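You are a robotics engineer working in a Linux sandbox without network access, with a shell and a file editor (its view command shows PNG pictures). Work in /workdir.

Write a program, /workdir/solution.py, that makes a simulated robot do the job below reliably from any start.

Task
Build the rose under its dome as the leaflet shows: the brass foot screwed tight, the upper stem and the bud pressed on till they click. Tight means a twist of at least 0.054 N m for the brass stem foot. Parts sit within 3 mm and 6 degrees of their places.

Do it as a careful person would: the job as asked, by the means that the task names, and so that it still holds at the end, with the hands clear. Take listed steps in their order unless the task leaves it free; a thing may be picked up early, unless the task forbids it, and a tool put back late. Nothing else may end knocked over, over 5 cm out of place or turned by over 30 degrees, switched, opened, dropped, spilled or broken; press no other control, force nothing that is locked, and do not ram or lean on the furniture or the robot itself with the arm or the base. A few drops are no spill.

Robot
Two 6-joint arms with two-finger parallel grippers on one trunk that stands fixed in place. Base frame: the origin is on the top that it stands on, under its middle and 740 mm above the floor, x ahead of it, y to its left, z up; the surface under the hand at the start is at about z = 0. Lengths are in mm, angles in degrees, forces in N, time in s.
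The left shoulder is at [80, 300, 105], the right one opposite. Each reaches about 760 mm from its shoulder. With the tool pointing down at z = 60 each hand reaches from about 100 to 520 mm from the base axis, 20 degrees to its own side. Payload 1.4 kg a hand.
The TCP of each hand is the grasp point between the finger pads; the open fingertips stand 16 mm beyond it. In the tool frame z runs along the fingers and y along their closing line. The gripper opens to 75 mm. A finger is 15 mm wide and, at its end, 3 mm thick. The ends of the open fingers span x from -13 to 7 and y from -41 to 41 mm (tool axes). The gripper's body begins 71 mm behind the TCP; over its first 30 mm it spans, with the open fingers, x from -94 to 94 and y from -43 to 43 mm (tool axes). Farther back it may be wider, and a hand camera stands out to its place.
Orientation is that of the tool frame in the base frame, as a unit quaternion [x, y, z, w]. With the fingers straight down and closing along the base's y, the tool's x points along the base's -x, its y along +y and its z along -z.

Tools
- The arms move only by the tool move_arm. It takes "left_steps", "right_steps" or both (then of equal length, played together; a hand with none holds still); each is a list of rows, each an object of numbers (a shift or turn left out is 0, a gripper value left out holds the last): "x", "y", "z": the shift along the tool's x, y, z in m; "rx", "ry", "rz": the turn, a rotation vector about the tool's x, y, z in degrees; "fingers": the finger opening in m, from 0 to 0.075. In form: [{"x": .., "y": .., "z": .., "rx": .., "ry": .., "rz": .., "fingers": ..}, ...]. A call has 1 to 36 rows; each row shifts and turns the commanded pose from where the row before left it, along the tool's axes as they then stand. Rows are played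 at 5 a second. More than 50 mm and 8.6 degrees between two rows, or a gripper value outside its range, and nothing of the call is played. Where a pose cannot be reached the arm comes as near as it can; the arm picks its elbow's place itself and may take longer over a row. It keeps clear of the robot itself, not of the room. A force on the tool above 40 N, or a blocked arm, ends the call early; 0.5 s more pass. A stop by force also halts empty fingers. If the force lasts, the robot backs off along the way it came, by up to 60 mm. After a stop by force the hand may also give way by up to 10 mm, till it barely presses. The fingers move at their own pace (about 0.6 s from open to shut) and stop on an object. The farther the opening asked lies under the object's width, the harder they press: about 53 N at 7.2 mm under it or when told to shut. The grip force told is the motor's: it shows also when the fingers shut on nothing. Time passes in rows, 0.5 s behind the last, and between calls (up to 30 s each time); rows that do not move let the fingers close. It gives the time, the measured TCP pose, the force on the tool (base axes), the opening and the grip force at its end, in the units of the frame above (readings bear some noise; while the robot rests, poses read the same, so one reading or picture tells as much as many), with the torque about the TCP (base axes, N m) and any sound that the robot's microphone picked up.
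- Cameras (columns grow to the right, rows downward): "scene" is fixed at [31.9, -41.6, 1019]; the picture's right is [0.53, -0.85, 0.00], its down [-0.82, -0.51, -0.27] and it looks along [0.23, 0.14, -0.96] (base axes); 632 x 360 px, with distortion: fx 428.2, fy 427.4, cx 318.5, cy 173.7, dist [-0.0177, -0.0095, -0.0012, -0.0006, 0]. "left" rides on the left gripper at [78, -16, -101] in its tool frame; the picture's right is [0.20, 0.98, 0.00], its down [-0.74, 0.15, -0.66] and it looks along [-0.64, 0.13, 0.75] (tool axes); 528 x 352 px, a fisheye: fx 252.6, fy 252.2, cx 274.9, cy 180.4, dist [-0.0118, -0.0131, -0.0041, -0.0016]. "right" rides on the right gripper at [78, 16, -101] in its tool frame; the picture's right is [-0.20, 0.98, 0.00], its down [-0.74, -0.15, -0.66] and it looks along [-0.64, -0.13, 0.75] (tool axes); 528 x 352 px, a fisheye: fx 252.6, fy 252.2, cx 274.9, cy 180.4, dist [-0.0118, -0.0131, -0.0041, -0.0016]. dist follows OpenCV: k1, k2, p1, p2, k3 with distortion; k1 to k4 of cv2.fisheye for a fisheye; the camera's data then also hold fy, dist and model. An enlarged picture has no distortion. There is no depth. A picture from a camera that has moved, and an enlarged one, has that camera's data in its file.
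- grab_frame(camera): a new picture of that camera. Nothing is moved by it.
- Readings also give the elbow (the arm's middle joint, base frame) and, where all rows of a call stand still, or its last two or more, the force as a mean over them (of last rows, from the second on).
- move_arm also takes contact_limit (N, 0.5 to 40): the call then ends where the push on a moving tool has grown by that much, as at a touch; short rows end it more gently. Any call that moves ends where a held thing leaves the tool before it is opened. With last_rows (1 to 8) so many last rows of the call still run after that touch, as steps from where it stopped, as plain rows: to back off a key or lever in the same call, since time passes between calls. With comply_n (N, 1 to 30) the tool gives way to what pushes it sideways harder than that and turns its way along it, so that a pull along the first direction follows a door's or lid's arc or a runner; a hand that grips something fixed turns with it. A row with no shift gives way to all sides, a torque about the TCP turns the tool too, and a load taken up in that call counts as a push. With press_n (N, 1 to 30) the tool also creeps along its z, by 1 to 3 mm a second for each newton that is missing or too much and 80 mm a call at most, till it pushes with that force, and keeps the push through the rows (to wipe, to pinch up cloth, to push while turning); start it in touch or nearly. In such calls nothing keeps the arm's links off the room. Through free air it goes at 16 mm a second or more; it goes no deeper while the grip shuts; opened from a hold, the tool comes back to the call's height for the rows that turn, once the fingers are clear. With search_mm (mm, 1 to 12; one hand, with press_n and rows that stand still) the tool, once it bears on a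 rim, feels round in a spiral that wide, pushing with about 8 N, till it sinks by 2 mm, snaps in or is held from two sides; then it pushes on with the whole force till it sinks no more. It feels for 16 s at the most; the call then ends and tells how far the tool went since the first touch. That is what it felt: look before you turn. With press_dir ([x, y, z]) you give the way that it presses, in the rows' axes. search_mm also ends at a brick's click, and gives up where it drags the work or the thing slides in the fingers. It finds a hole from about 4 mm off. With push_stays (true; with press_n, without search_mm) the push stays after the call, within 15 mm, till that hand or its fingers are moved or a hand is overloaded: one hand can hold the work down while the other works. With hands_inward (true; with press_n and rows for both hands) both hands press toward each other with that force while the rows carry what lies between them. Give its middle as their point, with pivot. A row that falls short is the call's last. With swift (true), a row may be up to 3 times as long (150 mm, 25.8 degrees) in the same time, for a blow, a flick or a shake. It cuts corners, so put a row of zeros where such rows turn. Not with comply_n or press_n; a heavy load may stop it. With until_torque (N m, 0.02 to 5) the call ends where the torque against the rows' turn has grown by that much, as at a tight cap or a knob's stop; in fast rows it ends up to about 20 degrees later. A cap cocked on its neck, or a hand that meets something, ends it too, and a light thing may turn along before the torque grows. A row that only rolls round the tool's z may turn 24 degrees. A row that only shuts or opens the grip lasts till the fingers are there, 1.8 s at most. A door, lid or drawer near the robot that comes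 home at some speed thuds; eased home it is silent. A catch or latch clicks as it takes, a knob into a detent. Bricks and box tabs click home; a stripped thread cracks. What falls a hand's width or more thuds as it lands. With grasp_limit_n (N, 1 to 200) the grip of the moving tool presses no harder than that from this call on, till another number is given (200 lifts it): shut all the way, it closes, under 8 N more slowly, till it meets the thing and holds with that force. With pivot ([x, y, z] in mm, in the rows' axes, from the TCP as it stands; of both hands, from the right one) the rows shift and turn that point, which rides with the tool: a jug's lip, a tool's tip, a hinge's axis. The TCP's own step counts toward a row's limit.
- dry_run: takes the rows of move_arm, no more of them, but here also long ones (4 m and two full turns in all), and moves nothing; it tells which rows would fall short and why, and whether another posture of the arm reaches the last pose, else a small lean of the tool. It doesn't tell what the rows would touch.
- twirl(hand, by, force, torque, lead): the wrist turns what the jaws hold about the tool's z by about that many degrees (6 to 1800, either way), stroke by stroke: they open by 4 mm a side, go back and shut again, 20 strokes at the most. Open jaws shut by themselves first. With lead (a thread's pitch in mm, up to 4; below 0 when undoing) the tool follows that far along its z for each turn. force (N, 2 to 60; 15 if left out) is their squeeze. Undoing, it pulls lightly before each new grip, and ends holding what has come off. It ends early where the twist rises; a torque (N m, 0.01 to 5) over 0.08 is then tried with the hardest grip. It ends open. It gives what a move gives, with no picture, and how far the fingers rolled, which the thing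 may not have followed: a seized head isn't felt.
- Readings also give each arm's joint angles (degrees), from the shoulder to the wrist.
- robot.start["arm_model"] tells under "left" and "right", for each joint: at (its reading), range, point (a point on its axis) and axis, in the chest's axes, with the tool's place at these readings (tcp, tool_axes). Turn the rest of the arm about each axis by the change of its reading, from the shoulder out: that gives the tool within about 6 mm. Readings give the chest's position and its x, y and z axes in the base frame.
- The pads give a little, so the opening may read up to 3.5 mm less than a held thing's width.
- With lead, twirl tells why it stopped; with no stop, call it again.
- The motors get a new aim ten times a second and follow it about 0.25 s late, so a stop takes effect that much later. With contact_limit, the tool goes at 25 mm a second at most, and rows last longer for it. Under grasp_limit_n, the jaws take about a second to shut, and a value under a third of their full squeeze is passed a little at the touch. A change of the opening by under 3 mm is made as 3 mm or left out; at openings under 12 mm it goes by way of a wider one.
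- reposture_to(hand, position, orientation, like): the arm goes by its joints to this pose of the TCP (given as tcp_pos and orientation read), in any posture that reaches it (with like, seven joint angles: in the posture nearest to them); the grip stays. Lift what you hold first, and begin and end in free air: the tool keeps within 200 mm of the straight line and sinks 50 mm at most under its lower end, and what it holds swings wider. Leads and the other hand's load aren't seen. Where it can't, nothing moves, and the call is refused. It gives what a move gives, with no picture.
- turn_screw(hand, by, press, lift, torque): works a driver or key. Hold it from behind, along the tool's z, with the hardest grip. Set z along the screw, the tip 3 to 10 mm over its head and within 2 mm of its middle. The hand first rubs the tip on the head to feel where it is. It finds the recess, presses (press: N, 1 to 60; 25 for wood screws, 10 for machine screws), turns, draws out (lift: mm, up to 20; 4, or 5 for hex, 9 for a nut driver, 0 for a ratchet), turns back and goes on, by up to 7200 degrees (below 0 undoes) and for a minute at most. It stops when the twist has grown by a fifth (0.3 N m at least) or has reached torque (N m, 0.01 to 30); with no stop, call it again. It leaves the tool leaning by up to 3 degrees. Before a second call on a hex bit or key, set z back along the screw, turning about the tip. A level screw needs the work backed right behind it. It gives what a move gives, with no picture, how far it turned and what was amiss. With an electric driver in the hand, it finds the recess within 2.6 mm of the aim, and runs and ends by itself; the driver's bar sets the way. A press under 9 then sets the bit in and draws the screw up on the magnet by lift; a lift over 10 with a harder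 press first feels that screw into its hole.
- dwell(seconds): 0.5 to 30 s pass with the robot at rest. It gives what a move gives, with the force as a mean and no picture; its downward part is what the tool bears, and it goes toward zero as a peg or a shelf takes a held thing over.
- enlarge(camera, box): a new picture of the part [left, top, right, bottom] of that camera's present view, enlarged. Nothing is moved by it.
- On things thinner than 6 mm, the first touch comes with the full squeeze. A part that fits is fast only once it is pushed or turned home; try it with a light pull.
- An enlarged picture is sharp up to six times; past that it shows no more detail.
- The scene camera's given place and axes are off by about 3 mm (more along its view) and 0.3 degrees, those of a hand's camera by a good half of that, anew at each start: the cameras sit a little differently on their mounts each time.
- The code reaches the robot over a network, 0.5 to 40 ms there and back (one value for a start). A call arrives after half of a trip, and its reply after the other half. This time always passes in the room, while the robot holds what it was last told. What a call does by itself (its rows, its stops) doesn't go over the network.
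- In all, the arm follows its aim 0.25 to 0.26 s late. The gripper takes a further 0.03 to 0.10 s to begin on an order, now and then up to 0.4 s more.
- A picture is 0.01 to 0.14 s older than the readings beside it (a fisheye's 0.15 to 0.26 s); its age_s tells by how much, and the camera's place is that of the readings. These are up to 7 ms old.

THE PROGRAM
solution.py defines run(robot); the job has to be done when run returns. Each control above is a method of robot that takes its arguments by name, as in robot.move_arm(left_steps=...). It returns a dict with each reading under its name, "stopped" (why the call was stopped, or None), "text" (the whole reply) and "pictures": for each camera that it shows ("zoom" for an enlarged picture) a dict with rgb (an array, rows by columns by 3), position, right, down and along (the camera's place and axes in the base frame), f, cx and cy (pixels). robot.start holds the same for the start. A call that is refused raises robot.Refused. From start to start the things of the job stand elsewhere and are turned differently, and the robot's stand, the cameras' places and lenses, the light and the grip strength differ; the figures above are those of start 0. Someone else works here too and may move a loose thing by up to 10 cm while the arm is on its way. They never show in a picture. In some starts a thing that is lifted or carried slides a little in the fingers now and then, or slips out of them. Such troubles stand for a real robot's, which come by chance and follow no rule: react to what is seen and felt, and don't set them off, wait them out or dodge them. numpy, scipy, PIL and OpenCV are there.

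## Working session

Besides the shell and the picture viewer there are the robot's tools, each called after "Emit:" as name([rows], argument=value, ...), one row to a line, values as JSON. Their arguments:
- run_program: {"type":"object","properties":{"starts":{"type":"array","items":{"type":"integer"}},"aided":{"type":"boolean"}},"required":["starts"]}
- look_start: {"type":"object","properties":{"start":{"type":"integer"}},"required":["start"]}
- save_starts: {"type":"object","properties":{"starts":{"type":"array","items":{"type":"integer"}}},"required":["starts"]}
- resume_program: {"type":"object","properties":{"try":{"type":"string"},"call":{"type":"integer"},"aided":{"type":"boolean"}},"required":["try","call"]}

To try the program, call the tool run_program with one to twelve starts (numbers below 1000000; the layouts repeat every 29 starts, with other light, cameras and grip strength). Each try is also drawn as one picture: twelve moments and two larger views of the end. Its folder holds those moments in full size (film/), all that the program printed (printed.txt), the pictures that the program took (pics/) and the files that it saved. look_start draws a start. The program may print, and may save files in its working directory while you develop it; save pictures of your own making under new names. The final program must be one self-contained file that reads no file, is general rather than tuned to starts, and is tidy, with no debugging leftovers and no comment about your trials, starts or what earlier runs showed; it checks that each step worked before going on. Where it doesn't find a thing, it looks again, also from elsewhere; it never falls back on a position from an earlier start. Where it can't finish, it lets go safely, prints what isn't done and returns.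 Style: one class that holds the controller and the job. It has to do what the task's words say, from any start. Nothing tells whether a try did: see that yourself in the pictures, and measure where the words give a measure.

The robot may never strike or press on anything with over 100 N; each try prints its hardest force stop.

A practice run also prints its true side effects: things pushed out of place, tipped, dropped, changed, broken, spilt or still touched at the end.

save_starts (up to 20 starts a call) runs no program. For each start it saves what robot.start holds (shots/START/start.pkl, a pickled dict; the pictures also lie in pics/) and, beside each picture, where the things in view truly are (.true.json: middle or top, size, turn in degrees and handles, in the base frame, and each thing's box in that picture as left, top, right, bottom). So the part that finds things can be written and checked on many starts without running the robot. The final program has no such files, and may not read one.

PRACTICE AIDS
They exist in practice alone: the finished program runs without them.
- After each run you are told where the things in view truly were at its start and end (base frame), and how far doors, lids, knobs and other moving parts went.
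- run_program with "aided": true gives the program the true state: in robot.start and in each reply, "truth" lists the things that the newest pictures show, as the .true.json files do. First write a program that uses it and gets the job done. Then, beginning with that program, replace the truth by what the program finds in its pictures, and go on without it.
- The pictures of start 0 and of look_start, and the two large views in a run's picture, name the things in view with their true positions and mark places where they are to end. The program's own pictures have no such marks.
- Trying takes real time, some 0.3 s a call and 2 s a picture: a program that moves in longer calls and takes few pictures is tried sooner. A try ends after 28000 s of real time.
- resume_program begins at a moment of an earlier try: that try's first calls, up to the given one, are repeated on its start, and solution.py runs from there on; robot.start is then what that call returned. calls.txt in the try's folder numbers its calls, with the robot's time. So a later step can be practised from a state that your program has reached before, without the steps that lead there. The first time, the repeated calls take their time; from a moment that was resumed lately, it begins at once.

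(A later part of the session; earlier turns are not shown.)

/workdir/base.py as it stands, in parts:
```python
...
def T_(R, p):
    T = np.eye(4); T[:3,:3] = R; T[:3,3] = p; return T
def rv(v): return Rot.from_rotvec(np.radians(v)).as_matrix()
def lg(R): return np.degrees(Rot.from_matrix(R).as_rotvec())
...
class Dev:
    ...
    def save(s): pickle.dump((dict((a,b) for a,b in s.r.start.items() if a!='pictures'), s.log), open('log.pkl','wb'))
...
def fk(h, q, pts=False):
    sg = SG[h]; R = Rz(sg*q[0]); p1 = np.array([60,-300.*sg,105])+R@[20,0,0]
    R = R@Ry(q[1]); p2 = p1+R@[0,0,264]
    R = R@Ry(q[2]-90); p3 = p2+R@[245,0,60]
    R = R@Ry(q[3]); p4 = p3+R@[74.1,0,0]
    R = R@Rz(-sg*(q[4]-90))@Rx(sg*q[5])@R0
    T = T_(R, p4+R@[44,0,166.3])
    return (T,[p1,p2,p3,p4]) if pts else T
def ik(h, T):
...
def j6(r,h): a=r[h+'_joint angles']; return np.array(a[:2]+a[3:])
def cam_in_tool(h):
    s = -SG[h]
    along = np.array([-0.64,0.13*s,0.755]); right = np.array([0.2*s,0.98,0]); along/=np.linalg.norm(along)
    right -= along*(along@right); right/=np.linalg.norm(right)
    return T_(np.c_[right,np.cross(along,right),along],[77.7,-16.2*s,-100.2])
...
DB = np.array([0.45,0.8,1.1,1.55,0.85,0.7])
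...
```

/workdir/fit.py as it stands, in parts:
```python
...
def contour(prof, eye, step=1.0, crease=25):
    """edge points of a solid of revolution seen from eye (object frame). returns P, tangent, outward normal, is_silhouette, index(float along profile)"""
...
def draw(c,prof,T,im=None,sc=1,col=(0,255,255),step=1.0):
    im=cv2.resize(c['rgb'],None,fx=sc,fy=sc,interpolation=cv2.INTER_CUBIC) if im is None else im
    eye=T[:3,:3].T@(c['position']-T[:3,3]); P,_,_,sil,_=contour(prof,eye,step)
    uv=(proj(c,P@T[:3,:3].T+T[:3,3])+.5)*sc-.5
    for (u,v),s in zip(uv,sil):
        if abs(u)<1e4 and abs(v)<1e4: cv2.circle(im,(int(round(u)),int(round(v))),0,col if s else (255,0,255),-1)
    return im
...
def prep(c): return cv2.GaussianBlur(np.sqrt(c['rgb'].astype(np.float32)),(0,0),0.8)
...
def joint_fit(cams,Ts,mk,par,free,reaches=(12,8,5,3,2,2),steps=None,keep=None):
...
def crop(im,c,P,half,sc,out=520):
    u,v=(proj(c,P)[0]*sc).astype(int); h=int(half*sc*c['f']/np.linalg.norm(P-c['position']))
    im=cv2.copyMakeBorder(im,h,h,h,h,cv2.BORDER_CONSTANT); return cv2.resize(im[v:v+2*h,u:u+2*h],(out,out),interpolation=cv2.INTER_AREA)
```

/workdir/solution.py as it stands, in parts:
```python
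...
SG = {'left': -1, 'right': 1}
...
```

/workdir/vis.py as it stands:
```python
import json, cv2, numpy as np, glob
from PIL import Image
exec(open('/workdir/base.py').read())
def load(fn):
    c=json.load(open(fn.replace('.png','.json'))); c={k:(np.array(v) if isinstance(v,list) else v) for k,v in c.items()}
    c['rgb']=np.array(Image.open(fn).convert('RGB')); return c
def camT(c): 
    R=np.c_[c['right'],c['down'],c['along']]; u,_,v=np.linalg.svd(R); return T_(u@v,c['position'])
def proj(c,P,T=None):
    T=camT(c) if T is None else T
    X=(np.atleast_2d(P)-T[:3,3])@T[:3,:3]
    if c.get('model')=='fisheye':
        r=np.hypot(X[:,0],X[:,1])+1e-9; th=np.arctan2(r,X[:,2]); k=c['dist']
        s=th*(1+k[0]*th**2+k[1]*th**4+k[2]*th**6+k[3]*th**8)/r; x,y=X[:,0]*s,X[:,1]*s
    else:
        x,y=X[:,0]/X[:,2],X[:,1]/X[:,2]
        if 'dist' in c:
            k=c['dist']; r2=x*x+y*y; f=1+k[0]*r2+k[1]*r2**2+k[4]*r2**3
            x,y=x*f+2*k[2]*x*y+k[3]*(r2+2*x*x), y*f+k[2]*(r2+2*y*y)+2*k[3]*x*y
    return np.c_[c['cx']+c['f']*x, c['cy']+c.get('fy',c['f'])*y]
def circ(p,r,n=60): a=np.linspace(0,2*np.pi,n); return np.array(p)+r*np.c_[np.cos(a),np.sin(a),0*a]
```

```bash
cd /workdir && cat > see.py <<'EOF'
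exec(open('/workdir/fit.py').read())
def pin(c,X):
    return np.c_[c['cx']+c['f']*X[:,0]/X[:,2], c['cy']+c['f']*X[:,1]/X[:,2]]
def outline(c,prof,T,px=3.0):
    """T: object in camera frame. -> cam points, pixels, outward normals, silhouette flag, profile index"""
    eye=-T[:3,:3].T@T[:3,3]; P,Tn,Nn,sil,idx=contour(prof,eye,px*np.linalg.norm(eye)/c['f'])
    X=P@T[:3,:3].T+T[:3,3]; ok=X[:,2]>20; X,Tn,Nn,sil,idx=X[ok],Tn[ok],Nn[ok],sil[ok],idx[ok]
    uv=pin(c,X); t=pin(c,X+.05*Tn@T[:3,:3].T)-uv; n=np.c_[t[:,1],-t[:,0]]/(np.linalg.norm(t,axis=1)[:,None]+1e-12)
    n*=np.where(((pin(c,X+.05*Nn@T[:3,:3].T)-uv)*n).sum(1)<0,-1,1)[:,None]
    return X,uv,n,sil,idx
def inside(uv,free):
    u=np.round(uv).astype(int); ok=(u[:,0]>2)&(u[:,0]<free.shape[1]-3)&(u[:,1]>2)&(u[:,1]<free.shape[0]-3)
    ok[ok]=free[u[ok,1],u[ok,0]]; return ok
def edge_maps(img,blur):
    gx=cv2.Sobel(img,cv2.CV_32F,1,0)/8; gy=cv2.Sobel(img,cv2.CV_32F,0,1)/8
    xx,xy,yy=[(a*b).reshape(*img.shape[:2],-1).sum(2) for a,b in ((gx,gx),(gx,gy),(gy,gy))]; tot=xx+yy; out=[]
    for a in np.arange(8)*np.pi/8:
        co,si=np.cos(a),np.sin(a); e=co*co*xx+2*co*si*xy+si*si*yy
        out.append(cv2.GaussianBlur((e/(tot+0.01))**4,(0,0),blur))
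    return np.array(out,np.float32)
def coarse(c,img,prof,T,free,reach_px,scales=(.94,1,1.06),top=3):
    E=edge_maps(img,1.5); E=np.where(free,E,E.mean()); R=int(reach_px); E=np.pad(E,((0,0),(R+1,R+1),(R+1,R+1)),constant_values=E.mean()); found=[]
    mid=T[:3,:3]@[0,0,np.mean(np.array(prof)[:,1])]+T[:3,3]
    for s in scales:
        U=T_(T[:3,:3],T[:3,3]+mid*(s-1)); X,uv,n,sil,idx=outline(c,prof,U,5.); ok=inside(uv,np.ones_like(free))
        k=np.round(np.arctan2(n[:,1],n[:,0])/(np.pi/8)).astype(int)%8; S=np.zeros((R+1,R+1),np.float32)
        for (u,v),kk in zip(np.round(uv[ok]).astype(int),k[ok]): S+=E[kk,v+1:v+2*R+2:2,u+1:u+2*R+2:2]
        S/=max(ok.sum(),1); pk=(S==cv2.dilate(S,np.ones((5,5))))
        for v,u in zip(*np.nonzero(pk)):
            found.append((S[v,u],U[:3,3]+np.array([2*u-R,2*v-R,0])*s*mid[2]/c['f']))
    found.sort(key=lambda a:-a[0]); return [T_(T[:3,:3],p) for _,p in found[:top]]
def peaks(img,uv,n,reach):
    s=np.arange(-reach-1,reach+1.01,.5); t=np.c_[-n[:,1],n[:,0]]; acc=0
    for o in (-1.5,0,1.5):
        X=((uv+o*t)[:,None]+s[None,:,None]*n[:,None]).astype(np.float32)
        acc=acc+cv2.remap(img,X[...,0],X[...,1],cv2.INTER_LINEAR,borderMode=cv2.BORDER_REPLICATE).reshape(len(uv),len(s),-1)/3
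    g=np.linalg.norm(acc[:,2:]-acc[:,:-2],axis=2); a,b,d=g[:,:-2],g[:,1:-1],g[:,2:]
    return s[2:-2]+np.clip(.25*(a-d)/np.minimum(a-2*b+d,-1e-9),-.5,.5), np.where((b>=a)&(b>d),b*b/(b*b+.25**2),0)
def refine(c,img,prof,T,free,T0,sig,sched=(5,3,2,1.2,.8,.8)):
    mid=np.array([0,0,np.mean(np.array(prof)[:,1])])
    for sp in sched:
        X,uv,n,sil,idx=outline(c,prof,T); ok=inside(uv,free); X,uv,n,sil=X[ok],uv[ok],n[ok],sil[ok]
        if len(X)<12: return T,0,None
        off,w0=peaks(img,uv,n,int(2.5*sp+2)); m=T[:3,:3]@mid+T[:3,3]
        G=c['f']/X[:,2:]*np.c_[n,-(n*X[:,:2]).sum(1)/X[:,2]]; J=np.c_[G,np.cross(X-m,G)@T[:3,:2]*np.pi/180]
        e0=np.r_[T0[:3,:3]@mid+T0[:3,3]-m, np.degrees(np.cross(T[:3,2],T0[:3,2]))@T[:3,:2]]; W0=np.diag(1/np.array([sig[0]]*3+[sig[1]]*2)**2); x=np.zeros(5)
        for it in range(5):
            p=w0*np.exp(-.5*((off-(J@x)[:,None])/sp)**2); tot=p.sum(1); tgt=(p*off).sum(1)/(tot+1e-9); w=tot/(tot+.15)*np.minimum(tot,1)/(9*max(sp,1)**2)*4
            H=J.T@(J*w[:,None])+W0; x=np.linalg.solve(H,J.T@(w*tgt)+W0@e0)
        R=T[:3,:3]@rv([x[3],x[4],0]); T=T_(R,m+x[:3]-R@mid)
    return T,p.max(1).mean(),np.linalg.inv(H)
def locate(c,prof,T0,sig=(15,4),reach=20,free=None,img=None):
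    img=prep(c) if img is None else img; free=np.ones(img.shape[:2],bool) if free is None else free
    res=[refine(c,img,prof,T,free,T0,sig) for T in coarse(c,img,prof,T0,free,min(110,reach*c['f']/T0[2,3]))]
    return max(res,key=lambda r:r[1])
def mk_plinth(p):
    arc=[(63-p['ra']+p['ra']*np.cos(a),p['h1']-p['rb']+p['rb']*np.sin(a)) for a in np.radians([0,18,36,54,72,90])]
    return [(0,p['h0']),(63-p['c0'],p['h0']),(63,p['h0']+p['c1'])]+arc+[(p['r2'],p['h1']),(p['r2'],p['h2']-p['d2']),(p['r2']-p['c2'],p['h2']),(p['r3'],p['h2']),(p['r3'],p['h3']-p['c3']),(p['r3']-p['c3'],p['h3']),(p['r4'],p['h3']),(p['r4'],45-p['c4']),(p['r5'],45),(0,45)]
PP=dict(h0=.5,c0=1.5,c1=1.5,ra=9,rb=6,h1=15.3,r2=48,h2=23,d2=2.9,c2=2.9,r3=7.4,h3=35.6,c3=.8,r4=2.8,c4=1.6,r5=1.8)
EOF
cat > t1.py <<'EOF'
exec(open('see.py').read())
import sys
for run,P in (('008_start4',[310,-50,9]),('008_start9',[310,50,9])):
    st,log=pickle.load(open(f'runs/{run}/log.pkl','rb')); out=[]; ims=[]; t0=time.time()
    for i,(name,k,r,p,cmd) in enumerate(log):
        if name!='enlarge': continue
        c=dict(p['zoom']); c['rgb']=np.load(f'runs/{run}/z{i}.npy'); C=camT(c)
        T,q,cov=locate(c,mk_plinth(PP),np.linalg.inv(C)@T_(np.eye(3),P)); W=C@T
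        rd=log[i-1][2]; out.append((c,T,q,cov,rd,cmd['left']))
        if len(out)<=26: ims.append(crop(draw(c,mk_plinth(PP),W,sc=2),c,W[:3,3]+[0,0,20],80,2,260)); cv2.putText(ims[-1],'%d %.2f'%(len(out)-1,q),(3,15),0,.5,(255,255,255))
        if len(out)<=14: print(len(out)-1,'%.2f'%q,W[:3,3]-P,W[:2,2]*57.3,j6(rd,'left'))
    print(time.time()-t0); pickle.dump(out,open(f'tmp/{run}.pkl','wb'))
    Image.fromarray(np.vstack([np.hstack(ims[k:k+6]) for k in range(0,24,6)])).save(f'tmp/{run}.png')
EOF
python3 t1.py
```

```text
0 0.62 [ -7.98 -15.28  13.64] [-1.02  3.81] [ 82.   -1.8 122.6  18.7 137.1 -41.7]
1 0.63 [ -1.01 -16.92  10.17] [-2.02  3.2 ] [ 72.8  11.   95.9  49.9 123.2 -21.1]
2 0.68 [  0.13 -16.44  11.58] [-2.11  3.06] [ 68.2   8.3  95.4  52.2 110.9  20.6]
3 0.63 [ 2.39 -8.56  9.91] [-2.1   1.17] [ 32.9 -10.1 133.2   7.8  54.3  35.1]
4 0.65 [  0.78 -13.67   5.95] [-2.35  1.14] [47.2 10.8 93.6 64.  78.2 86.5]
5 0.69 [ -1.93 -17.39  10.69] [-2.37  2.78] [ 65.7  10.9  95.   47.9 111.3  30.1]
6 0.65 [  1.21 -12.56  12.08] [-2.01  2.46] [ 55.6  -3.2 117.2  29.7  77.1 -30.2]
7 0.65 [  2.37 -16.39   8.19] [-2.43  2.09] [59.4 13.2 80.9 70.7 95.9  9.2]
8 0.61 [  2.66 -12.44  11.04] [-2.4   1.91] [ 48.1  -3.6 117.7  33.9  86.2  28.7]
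9 0.67 [ -3.42 -18.12   8.26] [-2.16  2.98] [ 75.2  27.1  72.6  77.1 125.3 -15.7]
10 0.61 [  1.12 -12.24  15.31] [-1.82  2.74] [ 56.4 -18.1 132.5  19.6  89.8   1. ]
11 0.73 [ -2.21 -16.08  11.4 ] [-2.    2.75] [ 57.1  -1.2 119.4  13.5  99.8  36.2]
12 0.66 [ -2.39 -14.53  16.59] [-1.65  3.1 ] [ 61.  -19.3 140.3   6.9  98.3  -0.6]
13 0.68 [  1.4  -11.64   6.04] [-2.02  1.37] [ 42.1   9.7 103.3  32.5  67.3  29.2]
11.713040590286255
0 0.64 [-10.15 -11.06 -10.65] [4.19 2.84] [ 77.8 -26.2 141.4  21.8 134.3 -46.2]
1 0.68 [-9.25 -8.1  -9.8 ] [4.17 3.46] [ 66.2 -10.2 118.3  45.1 120.2 -28.1]
2 0.67 [-8.59 -8.92 -5.41] [4.11 3.59] [ 59.6 -12.7 114.9  50.7 106.7  12.3]
3 0.66 [-3.35 -7.84 14.47] [3.04 4.43] [ 11.2 -17.3 135.   28.4  39.7  12.9]
4 0.69 [-1.52 -7.58  3.44] [3.15 3.69] [ 32.7  -2.1 107.7  66.3  75.6  71.5]
5 0.70 [ -8.26 -10.59  -3.45] [3.74 3.69] [ 56.7  -9.  114.5  45.3 106.8  21.6]
6 0.68 [-10.22  -8.49   1.11] [4.26 3.44] [ 41.  -20.3 129.3  38.1  68.8 -43.2]
7 0.72 [ -9.35 -10.78  -2.24] [3.81 3.48] [ 48.5  -4.7 100.4  68.9  93.   -1.1]
8 0.68 [ -2.14 -10.37   7.3 ] [3.21 4.4 ] [ 31.3 -18.2 128.   40.2  77.5  14. ]
9 0.69 [-11.63  -3.15 -12.32] [4.05 3.01] [ 70.5   4.7 102.2  67.1 124.9 -21.8]
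10 0.61 [ -8.11 -11.27   4.28] [3.72 3.87] [ 36.9 -36.9 141.2  31.1  75.9 -12.7]
11 0.72 [ -5.42 -11.15   3.22] [3.22 3.95] [ 43.7 -19.  134.2  16.3  89.7  27.1]
12 0.67 [ -7.88 -10.86   2.88] [3.62 3.46] [ 41.9 -42.2 149.9  20.   83.2 -12.3]
13 0.74 [-4.   -9.09  7.87] [3.86 4.2 ] [ 27.8  -1.1 114.   39.3  59.8  15.5]
10.89723825454712
```

View /workdir/tmp/008_start4.png

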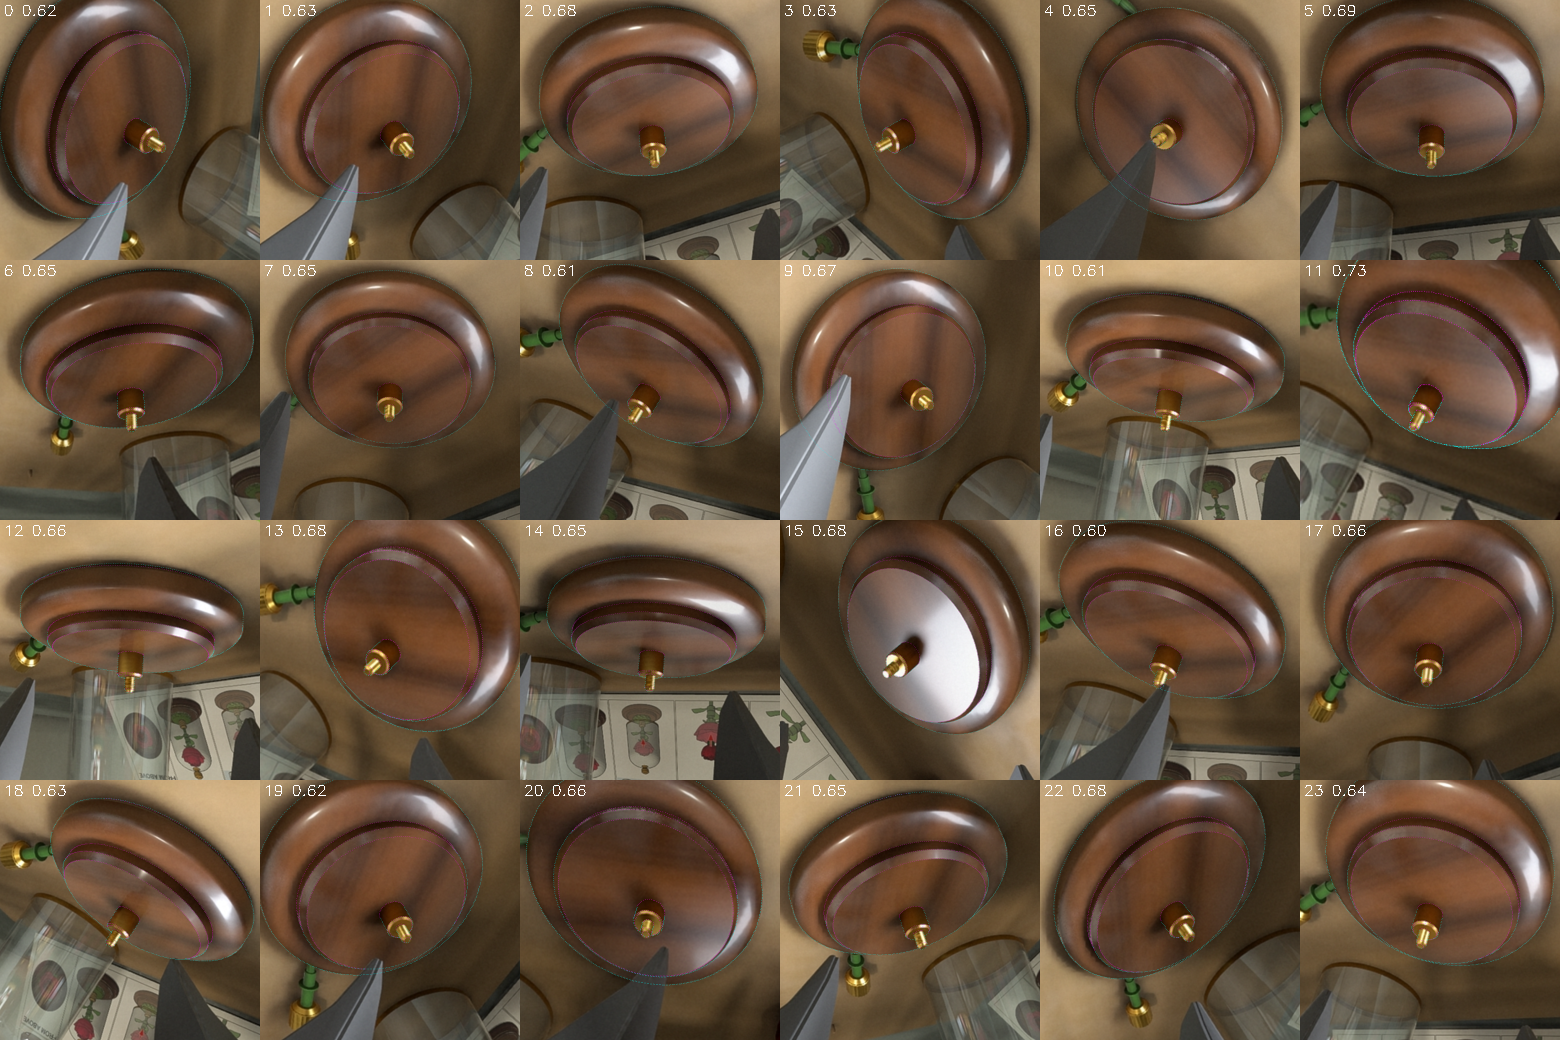

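```bash
cd /workdir && cat > t2.py <<'EOF'
exec(open('see.py').read())
D=[pickle.load(open(f'tmp/{r}.pkl','rb')) for r in ('008_start4','008_start9')]
sel=D[0][:26:3]+D[1][1:26:3]
Ts,par=joint_fit([o[0] for o in sel],[camT(o[0])@o[1] for o in sel],mk_plinth,PP,[k for k in PP if k not in('r5','c4')],reaches=(3,2,2),steps=[2.]*30)
for out,P in zip(D,([310,-50,9],[310,50,9])):
    obs=[];prev=None
    for c,T,q,cov,rd,cmd in out:
        T,_,_=refine(c,prep(c),mk_plinth(par),T,np.ones((528,528),bool),T,(15,4),(1.2,.8,.8))
        Tt=T_(Rot.from_quat(rd['left_orientation']).as_matrix(),rd['left_tcp_pos']); qq=ik('left',Tt)
        obs.append([camT(c),T,qq,ik('left',cmd)-qq,Tt])
    mounts=np.array([np.r_[(np.linalg.inv(o[4])@o[0])[:3,3],lg(cam_in_tool('left')[:3,:3].T@(np.linalg.inv(o[4])@o[0])[:3,:3])] for o in obs]); print('mount',mounts.mean(0),mounts.std(0))
    M=cam_in_tool('left'); M=T_(M[:3,:3]@rv(mounts.mean(0)[3:]),mounts.mean(0)[:3])
    for o in obs: o[2]=ik('left',o[0]@np.linalg.inv(M))
    pickle.dump((obs,M,P),open(f'tmp/obs{P[1]}.pkl','wb'))
EOF
python3 t2.py
cat > t3.py <<'EOF'
exec(open('see.py').read())
def grav(q):
    T,p=fk('left',q,True); pts=lambda q:(lambda T,p:np.array([(p[0]+p[1])/2,(p[1]+p[2])/2,(p[2]+p[3])/2,p[3]+T[:3,2]*60]))(*fk('left',q,True))
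    m=np.array([1.4,1.0,.5,.9]); z0=pts(q)[:,2]@m
    return np.array([-(pts(q+np.eye(6)[j]*.01)[:,2]@m-z0)/.01*57.3*9.81/1000 for j in range(6)])
for y in (-50,50):
    obs,M,P=pickle.load(open(f'tmp/obs{y}.pkl','rb')); G=np.array([grav(o[2]) for o in obs])
    def res(x,use,full=False):
        out=[]
        for o,g in zip(obs,G):
            q=o[2]+x[:6]+use[1]*x[12:18]*g+use[2]*x[18:24]*np.clip(o[3]/DB*2,-1,1)+use[3]*x[24:30]*np.tanh(g/.15)
            W=fk('left',q)@M@T_(rv(x[9:12]*use[0]),x[6:9]*use[0])@o[1]; out.append(np.r_[W[:3,:3]@[0,0,30]+W[:3,3]-P-[0,0,30]-x[30:33],W[:2,2]*57.3])
        out=np.array(out)
        return out if full else np.r_[(out*[1,1,1,3,3]).ravel(),x[6:9]/2,x[9:12]/.3,x[12:30],x[30:33]*2]
    for use in ([0,0,0,0],[1,0,0,0],[1,1,0,0],[1,0,1,0],[1,1,1,1]):
        s=least_squares(res,np.zeros(33),args=(use,)); r=res(s.x,use,True); print(use,'rms',r[:26].std(0),r[26:].std(0)); 
        if sum(use) in(1,4): print('    off',s.x[:6],'mount',s.x[6:12],'sag',s.x[12:18],'bl',s.x[18:24],'gbl',s.x[24:30],s.x[30:])
EOF
python3 t3.py
```

```text
median 0.17865996876241627 {'h0': 1.58, 'c0': -0.77, 'c1': 1.16, 'ra': 9.3, 'rb': 5.2, 'h1': 15.03, 'r2': 47.95, 'h2': 23.12, 'd2': 3.26, 'c2': 2.61, 'r3': 7.39, 'h3': 36.04, 'c3': 1.0, 'r4': 2.77, 'c4': 1.6, 'r5': 1.8}
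mount [  77.61  -16.96 -100.31   -0.17    0.18   -0.18] [0.39 0.39 0.29 0.05 0.04 0.05]
mount [ 76.83 -16.42 -99.92  -0.18   0.21  -0.22] [0.44 0.6  0.27 0.05 0.04 0.05]
[0, 0, 0, 0] rms [0.96 0.81 0.72 0.16 0.18] [0.75 0.77 0.43 0.09 0.15]
[1, 0, 0, 0] rms [1.08 0.83 0.76 0.14 0.17] [0.75 0.76 0.42 0.09 0.15]
    off [-1.84  0.04  0.84  1.83 -1.09 -0.94] mount [-0.95  1.69  0.02  0.15 -0.12 -0.05] sag [-0.  0. -0.  0.  0.  0.] bl [-0. -0.  0.  0. -0. -0.] gbl [-0. -0. -0.  0.  0. -0.] [-1.88  2.63  0.08]
[1, 1, 0, 0] rms [1.02 0.82 0.69 0.17 0.11] [0.74 0.76 0.43 0.09 0.14]
[1, 0, 1, 0] rms [0.84 0.7  0.61 0.09 0.11] [0.5  0.47 0.24 0.05 0.08]
[1, 1, 1, 1] rms [0.66 0.45 0.6  0.14 0.11] [0.44 0.53 0.21 0.06 0.06]
    off [-1.93  1.12 -3.26  2.4  -1.29 -1.03] mount [-1.21  0.76  0.52 -0.02 -0.02  0.06] sag [-0.   -0.04  0.58 -0.57  0.78  0.  ] bl [-0.18 -0.07 -0.06 -0.13 -0.07 -0.  ] gbl [-0.    0.    0.    0.23 -0.26 -0.  ] [-0.27  0.37 -0.02]
[0, 0, 0, 0] rms [1.56 1.26 1.03 0.13 0.21] [0.69 0.53 0.27 0.13 0.07]
[1, 0, 0, 0] rms [1.04 0.81 0.75 0.12 0.18] [0.68 0.52 0.26 0.13 0.07]
    off [ 2.06 -0.59  0.94 -0.73  4.62 -2.59] mount [-0.05 -0.07 -3.01 -0.07  0.06  0.07] sag [ 0.  0.  0. -0.  0.  0.] bl [ 0.  0.  0.  0. -0.  0.] gbl [ 0.  0.  0. -0.  0.  0.] [-0.86  0.86  0.22]
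[1, 1, 0, 0] rms [0.87 0.8  0.67 0.11 0.14] [0.67 0.5  0.26 0.13 0.06]
[1, 0, 1, 0] rms [0.8  0.45 0.61 0.1  0.17] [0.32 0.38 0.17 0.08 0.07]
[1, 1, 1, 1] rms [0.52 0.31 0.48 0.08 0.13] [0.3  0.3  0.15 0.06 0.05]
    off [ 2.03 -0.08 -0.82 -0.55  4.36 -2.82] mount [ 0.17 -1.49 -2.29 -0.21  0.19  0.16] sag [-0.   -0.02  0.21 -0.21 -0.09 -0.  ] bl [-0.21 -0.06 -0.06 -0.09 -0.12 -0.  ] gbl [-0.   -0.03  0.    0.37  0.04  0.  ] [ 0.12 -0.12  0.1 ]
```

```bash
cd /workdir
python3 - <<'EOF'
exec(open('see.py').read())
st,log=pickle.load(open('runs/005_start0/log.pkl','rb'))
en=[i for i,l in enumerate(log) if l[0]=='enlarge'][-2:]; o=[]
for i,fn,plane in zip(en,('133','136'),(0,1)):
    c=load(f'runs/005_start0/pics/{fn}_zoom.png'); rd=log[i-1][2]; T=T_(Rot.from_quat(rd['left_orientation']).as_matrix(),rd['left_tcp_pos'])
    print(T[:3,:3].T@(c['position']-T[:3,3]))
    a,z=np.meshgrid(np.arange(-140,130,1/2.8),np.arange(-260,40,1/2.8))
    P=np.stack([a,0*a-20,z] if plane==0 else [0*a,a,z],-1).reshape(-1,3)
    uv=proj(c,P@T[:3,:3].T+T[:3,3]).reshape(*a.shape,2).astype(np.float32); im=cv2.remap(np.uint8(255*(c['rgb']/255)**.6),uv[...,0],uv[...,1],cv2.INTER_CUBIC)
    for x in range(-140,130,20): cv2.line(im,(int((x+140)*2.8),0),(int((x+140)*2.8),999),(0,255,255) if x else (255,0,0),1); cv2.putText(im,str(x),(int((x+140)*2.8),12),0,.4,(255,0,0))
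    for z in range(-260,40,20): cv2.line(im,(0,int((z+260)*2.8)),(999,int((z+260)*2.8)),(0,255,255) if z else (255,0,0),1); cv2.putText(im,str(z),(0,int((z+260)*2.8)),0,.4,(255,0,0))
    o.append(im)
Image.fromarray(np.hstack(o)).save('tmp/a.png')
EOF
```

```text
[  -7.61 -353.59  -25.5 ]
[-354.04   -1.06  -23.89]
```

View /workdir/tmp/a.png

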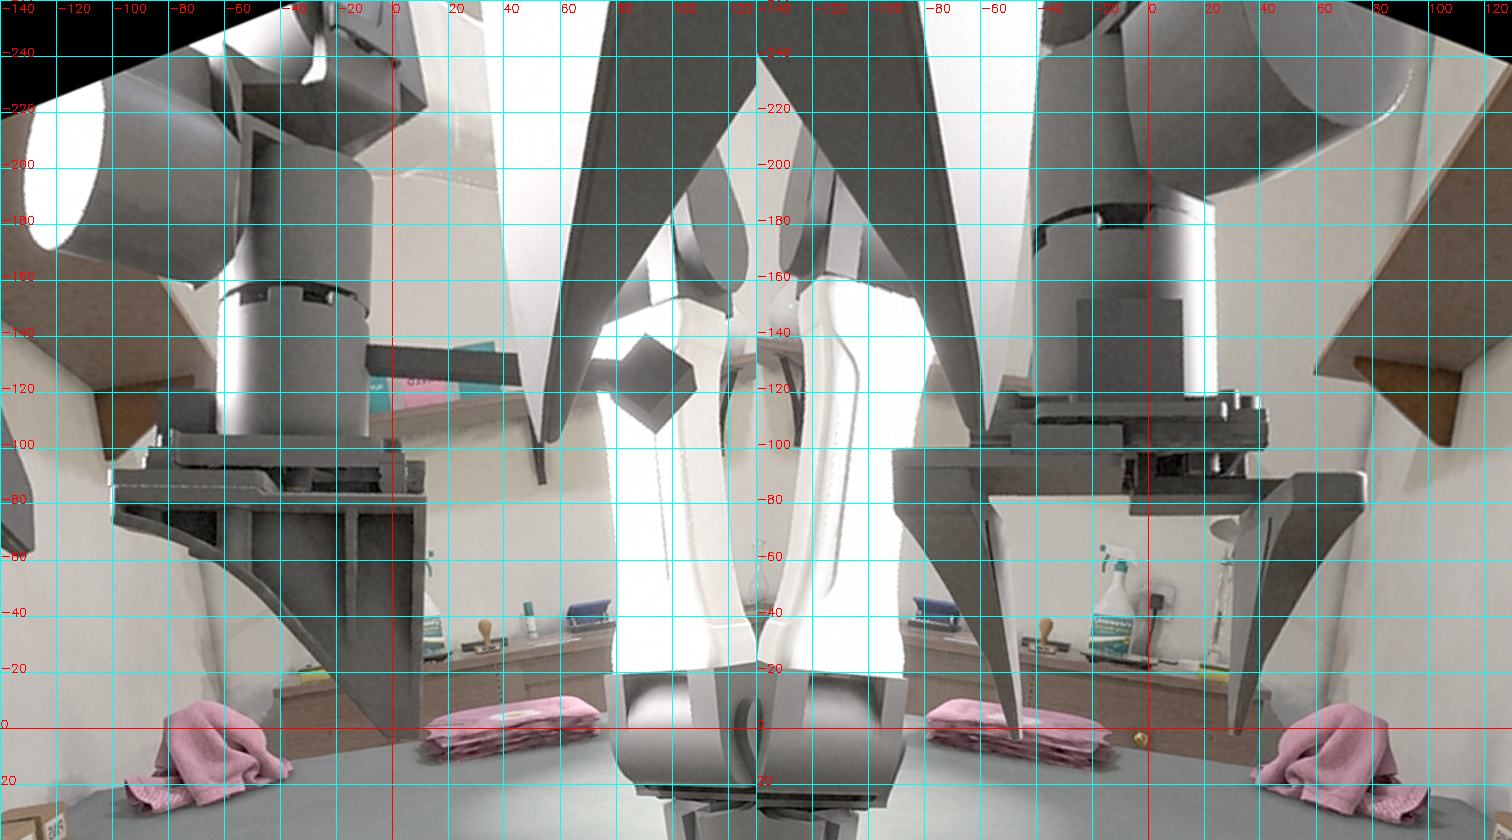

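```bash
cd /workdir
mkdir -p src && cat > src/a_geometry.py <<'EOF'
"""Builds the rose under its dome with two soft arms, guided by their hand cameras.

Lengths are in mm, angles in degrees, forces in N; poses are 4 x 4 matrices in the base frame.
The arms calibrate themselves on the plinth. Every part is modelled as a solid of revolution
whose outline is fitted to enlarged pictures, on the table and again in the hand.
"""
import cv2
import numpy as np
from scipy.optimize import least_squares
from scipy.spatial.transform import Rotation

HANDS = ('left', 'right')
SIDE = {'left': -1, 'right': 1}
UP = np.array([0., 0., 1.])

# The arm: joint ranges, and how each joint gives way.
LOWER = np.array([-148, -88, 2, -88, 2, -118.])
UPPER = np.array([173, 118, 175, 88, 178, 118.])
FRICTION = np.array([0.35, 0.8, 1.1, 1.45, 0.85, 0.75])
BACKLASH = np.array([0.19, 0.06, 0.06, 0.11, 0.1, 0.])
STIFFNESS = np.array([80., 80., 80., 10., 10., 10.])
WRIST_TO_TCP = np.array([44., 0., 166.3])
TOOL_AT_ZERO = np.array([[0., 0., 1.], [0., 1., 0.], [-1., 0., 0.]])

# A finger, slice by slice from its tip: z, x of its back, x of its front, thickness.
FINGER = np.array([(16, -5, 7, 3), (4, -14, 7, 6), (-9, -24, 7, 11), (-20, -33, 7, 15), (-30, -42, 7, 20),
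                   (-43, -58, 7, 27), (-51, -77, 7, 32), (-60, -94, 7, 37), (-75, -94, 7, 37)], float)


def unit(v):
    v = np.asarray(v, float)
    return v / (np.linalg.norm(v, axis=-1, keepdims=True) + 1e-12)


def norm(v):
    return np.linalg.norm(v, axis=-1)


def turn(axis, angle):
    """Rotation matrices about the x, y or z axis (0, 1, 2)."""
    a = np.radians(angle)
    i, j = (axis + 1) % 3, (axis + 2) % 3
    R = np.zeros(np.shape(a) + (3, 3))
    R[..., axis, axis] = 1
    R[..., i, i] = R[..., j, j] = np.cos(a)
    R[..., j, i] = np.sin(a)
    R[..., i, j] = -np.sin(a)
    return R


def rotation(vector):
    return Rotation.from_rotvec(vector, degrees=True).as_matrix()


def rotvec(R):
    return Rotation.from_matrix(R).as_rotvec(degrees=True)


def angle_between(a, b):
    return np.degrees(np.arccos(np.clip((unit(a) * unit(b)).sum(-1), -1, 1)))


def swing(a, b):
    """The smallest rotation that takes direction a to direction b."""
    return rotation(unit(np.cross(a, b)) * angle_between(a, b))


def pose(R=None, p=(0, 0, 0)):
    R, p = np.eye(3) if R is None else np.asarray(R), np.asarray(p, float)
    T = np.zeros(np.broadcast_shapes(R.shape[:-2], p.shape[:-1]) + (4, 4))
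    T[..., :3, :3], T[..., :3, 3], T[..., 3, 3] = R, p, 1
    return T


def axis_pose(axis, p):
    """A pose at p whose z lies along the axis."""
    z = unit(axis)
    x = unit(np.cross([0, 1, 0] if abs(z[1]) < 0.9 else [1, 0, 0], z))
    return pose(np.c_[x, np.cross(z, x), z], p)


def inverse(T):
    return np.linalg.inv(T)


def apply(T, points):
    return np.asarray(points, float) @ np.swapaxes(T[..., :3, :3], -1, -2) + (
        T[..., None, :3, 3] if np.ndim(points) > 1 else T[..., :3, 3])


def shifted(T, by):
    return pose(None, by) @ T


def grid(*values):
    """All combinations of the values, one flat array for each."""
    return [g.ravel() for g in np.meshgrid(*[np.asarray(v, float) for v in values], indexing='ij')]


def arm_base(hand):
    return np.array([60., -300. * SIDE[hand], 105.])


def chain(hand, q):
    """Tool pose for joint angles q, with shoulder, elbow, forearm end, wrist and wrist motor."""
    q, side = np.moveaxis(np.asarray(q, float), -1, 0), SIDE[hand]
    R = turn(2, side * q[0])
    shoulder = arm_base(hand) + R @ [20., 0, 0]
    R = R @ turn(1, q[1])
    elbow = shoulder + R @ [0, 0, 264.]
    R = R @ turn(1, q[2] - 90)
    forearm = elbow + R @ [245., 0, 60]
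    R = R @ turn(1, q[3])
    wrist = forearm + R @ [74.1, 0, 0]
    motor = wrist + R @ [0, 0, 62.]
    R = R @ turn(2, -side * (q[4] - 90)) @ turn(0, side * q[5]) @ TOOL_AT_ZERO
    return pose(R, wrist + R @ WRIST_TO_TCP), (shoulder, elbow, forearm, wrist, motor)


def forward(hand, q):
    return chain(hand, q)[0]


def solve_joints(hand, T):
    """Joint angles for tool poses; NaN where the arm is too short."""
    side, R = SIDE[hand], T[..., :3, :3]
    w = T[..., :3, 3] - R @ WRIST_TO_TCP - arm_base(hand)
    heading = np.degrees(np.arctan2(w[..., 1], w[..., 0]))
    M = turn(2, -heading) @ R @ TOOL_AT_ZERO.T
    yaw = np.degrees(np.arcsin(np.clip(M[..., 1, 0], -1, 1)))
    pitch = np.arctan2(-M[..., 2, 0], M[..., 0, 0])
    pitch = np.where(pitch < -2.1, pitch + 2 * np.pi, pitch)
    roll = np.degrees(np.arctan2(-M[..., 1, 2], M[..., 1, 1]))
    u = np.hypot(w[..., 0], w[..., 1]) - 20 - 74.1 * np.cos(pitch)
    v = w[..., 2] + 74.1 * np.sin(pitch)
    length = np.hypot(245, 60)
    c = (u * u + v * v - 264 ** 2 - length ** 2) / (2 * 264 * length)
    bend = np.arccos(np.where(abs(c) < 0.98, c, np.nan))
    lift = np.degrees(np.arctan2(u, v) - np.arctan2(length * np.sin(bend), 264 + length * c))
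    elbow = np.degrees(bend + np.arctan2(60, 245))
    wrist = np.degrees(pitch) - (lift + elbow - 90)
    return np.stack([side * heading, lift, elbow, wrist, 90 - side * yaw, side * roll], -1)


def jacobian(hand, q):
    """Shift (mm) and turn (degrees) of the tool for one degree of each joint."""
    T, U = forward(hand, q), forward(hand, q + 0.01 * np.eye(6))
    return np.c_[U[:, :3, 3] - T[:3, 3], rotvec(U[:, :3, :3] @ T[:3, :3].T)].T / 0.01


def weight_torques(hand, q):
    """Roughly what the arm's own weight puts on shoulder, elbow and wrist (N m)."""
    T, (shoulder, elbow, forearm, wrist, _) = chain(hand, q)
    out = unit((shoulder - arm_base(hand)))
    masses = [(1.4, (shoulder + elbow) / 2), (1., (elbow + forearm) / 2), (1.4, wrist + 35 * T[..., :3, 2])]
    return np.stack([sum(m * ((p - joint) * out).sum(-1) for m, p in masses[k:]) * 0.00981
                     for k, joint in enumerate((shoulder, elbow, forearm))], -1)


def finger_points(opening):
    """Points on both fingers in the tool frame: [finger, slice, point, xyz]."""
    z, back, front, thick = FINGER.T
    xs = [(front, 0), (front, 1), ((front + back) / 2, 0), ((front + back) / 2, 1), (back, 0), (back, 0.7)]
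    return np.array([np.stack([np.c_[x, s * (opening / 2 + k * thick), z] for x, k in xs], 1) for s in (-1, 1)])


def arm_spheres(hand, q, opening):
    """Centres and radii of spheres that cover the hand and the arm, and how many are the hand's."""
    T, (shoulder, elbow, forearm, wrist, motor) = chain(hand, q)
    fingers = finger_points(opening).reshape(-1, 3)
    body = [(x, y, -82, 14) for x in (-82, -44, -6) for y in (-36, 0, 36)]
    body += [(-44, 0, -115, 32), (-44, 0, -145, 32), (15, 0, -118, 9), (40, 8 * SIDE[hand], -116, 9),
             (62, 12 * SIDE[hand], -114, 9), (86, 17 * SIDE[hand], -110, 21)]
    local = np.r_[np.c_[fingers, np.zeros(len(fingers))], body]
    links = [(wrist, 36), (motor, 40), (forearm, 42)]
    links += [(forearm + (elbow - forearm) * t, 45) for t in (0.2, 0.4, 0.6, 0.8, 1)]
    links += [(elbow + (shoulder - elbow) * t, 42) for t in (0.2, 0.4, 0.6, 0.8, 1)]
    centres = np.concatenate([apply(T, local[:, :3]), np.stack([p for p, _ in links], -2)], -2)
    return centres, np.r_[local[:, 3], [r for _, r in links]], len(local)


EOF
python3 - <<'EOF'
exec(open('see.py').read())
import importlib.util,types
G=types.SimpleNamespace(); g={}; exec(open('src/a_geometry.py').read(),g)
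q=np.array([[20,30,100,20,60,50.],[-20,10,120,70,100,-90]])
for h in SG: print(g['solve_joints'](h,g['forward'](h,q)), np.abs(g['forward'](h,q[0])-fk(h,q[0])).max(), g['weight_torques'](h,q), g['arm_spheres'](h,q,30)[0].shape)
o=[]
for f,h in (('runs/004_start0/pics/024_left.png','left'),('runs/004_start0/pics/047_right.png','right')):
    c=load(f); im=cv2.resize(np.uint8(255*(c['rgb']/255)**.6),None,fx=1.5,fy=1.5); M=cam_in_tool(h)
    F=g['finger_points'](75)
    for s in range(2):
        for k in range(6): cv2.polylines(im,[((proj(c,F[s,:,k],M)+.5)*1.5-.5).astype(np.int32)],False,[(255,0,0),(0,255,0),(255,255,0),(0,255,255),(255,0,255),(0,0,255)][k],1)
    o.append(im)
Image.fromarray(np.hstack(o)).save('tmp/a.png')
EOF
```

```text
[[ 20.  30. 100.  20.  60.  50.]
 [-20.  10. 120.  70. 100. -90.]] 0.0 [[ 8.95  4.93  0.72]
 [ 5.1   3.71 -0.51]] (2, 136, 3)
[[ 20.  30. 100.  20.  60.  50.]
 [-20.  10. 120.  70. 100. -90.]] 0.0 [[ 8.95  4.93  0.72]
 [ 5.1   3.71 -0.51]] (2, 136, 3)
```

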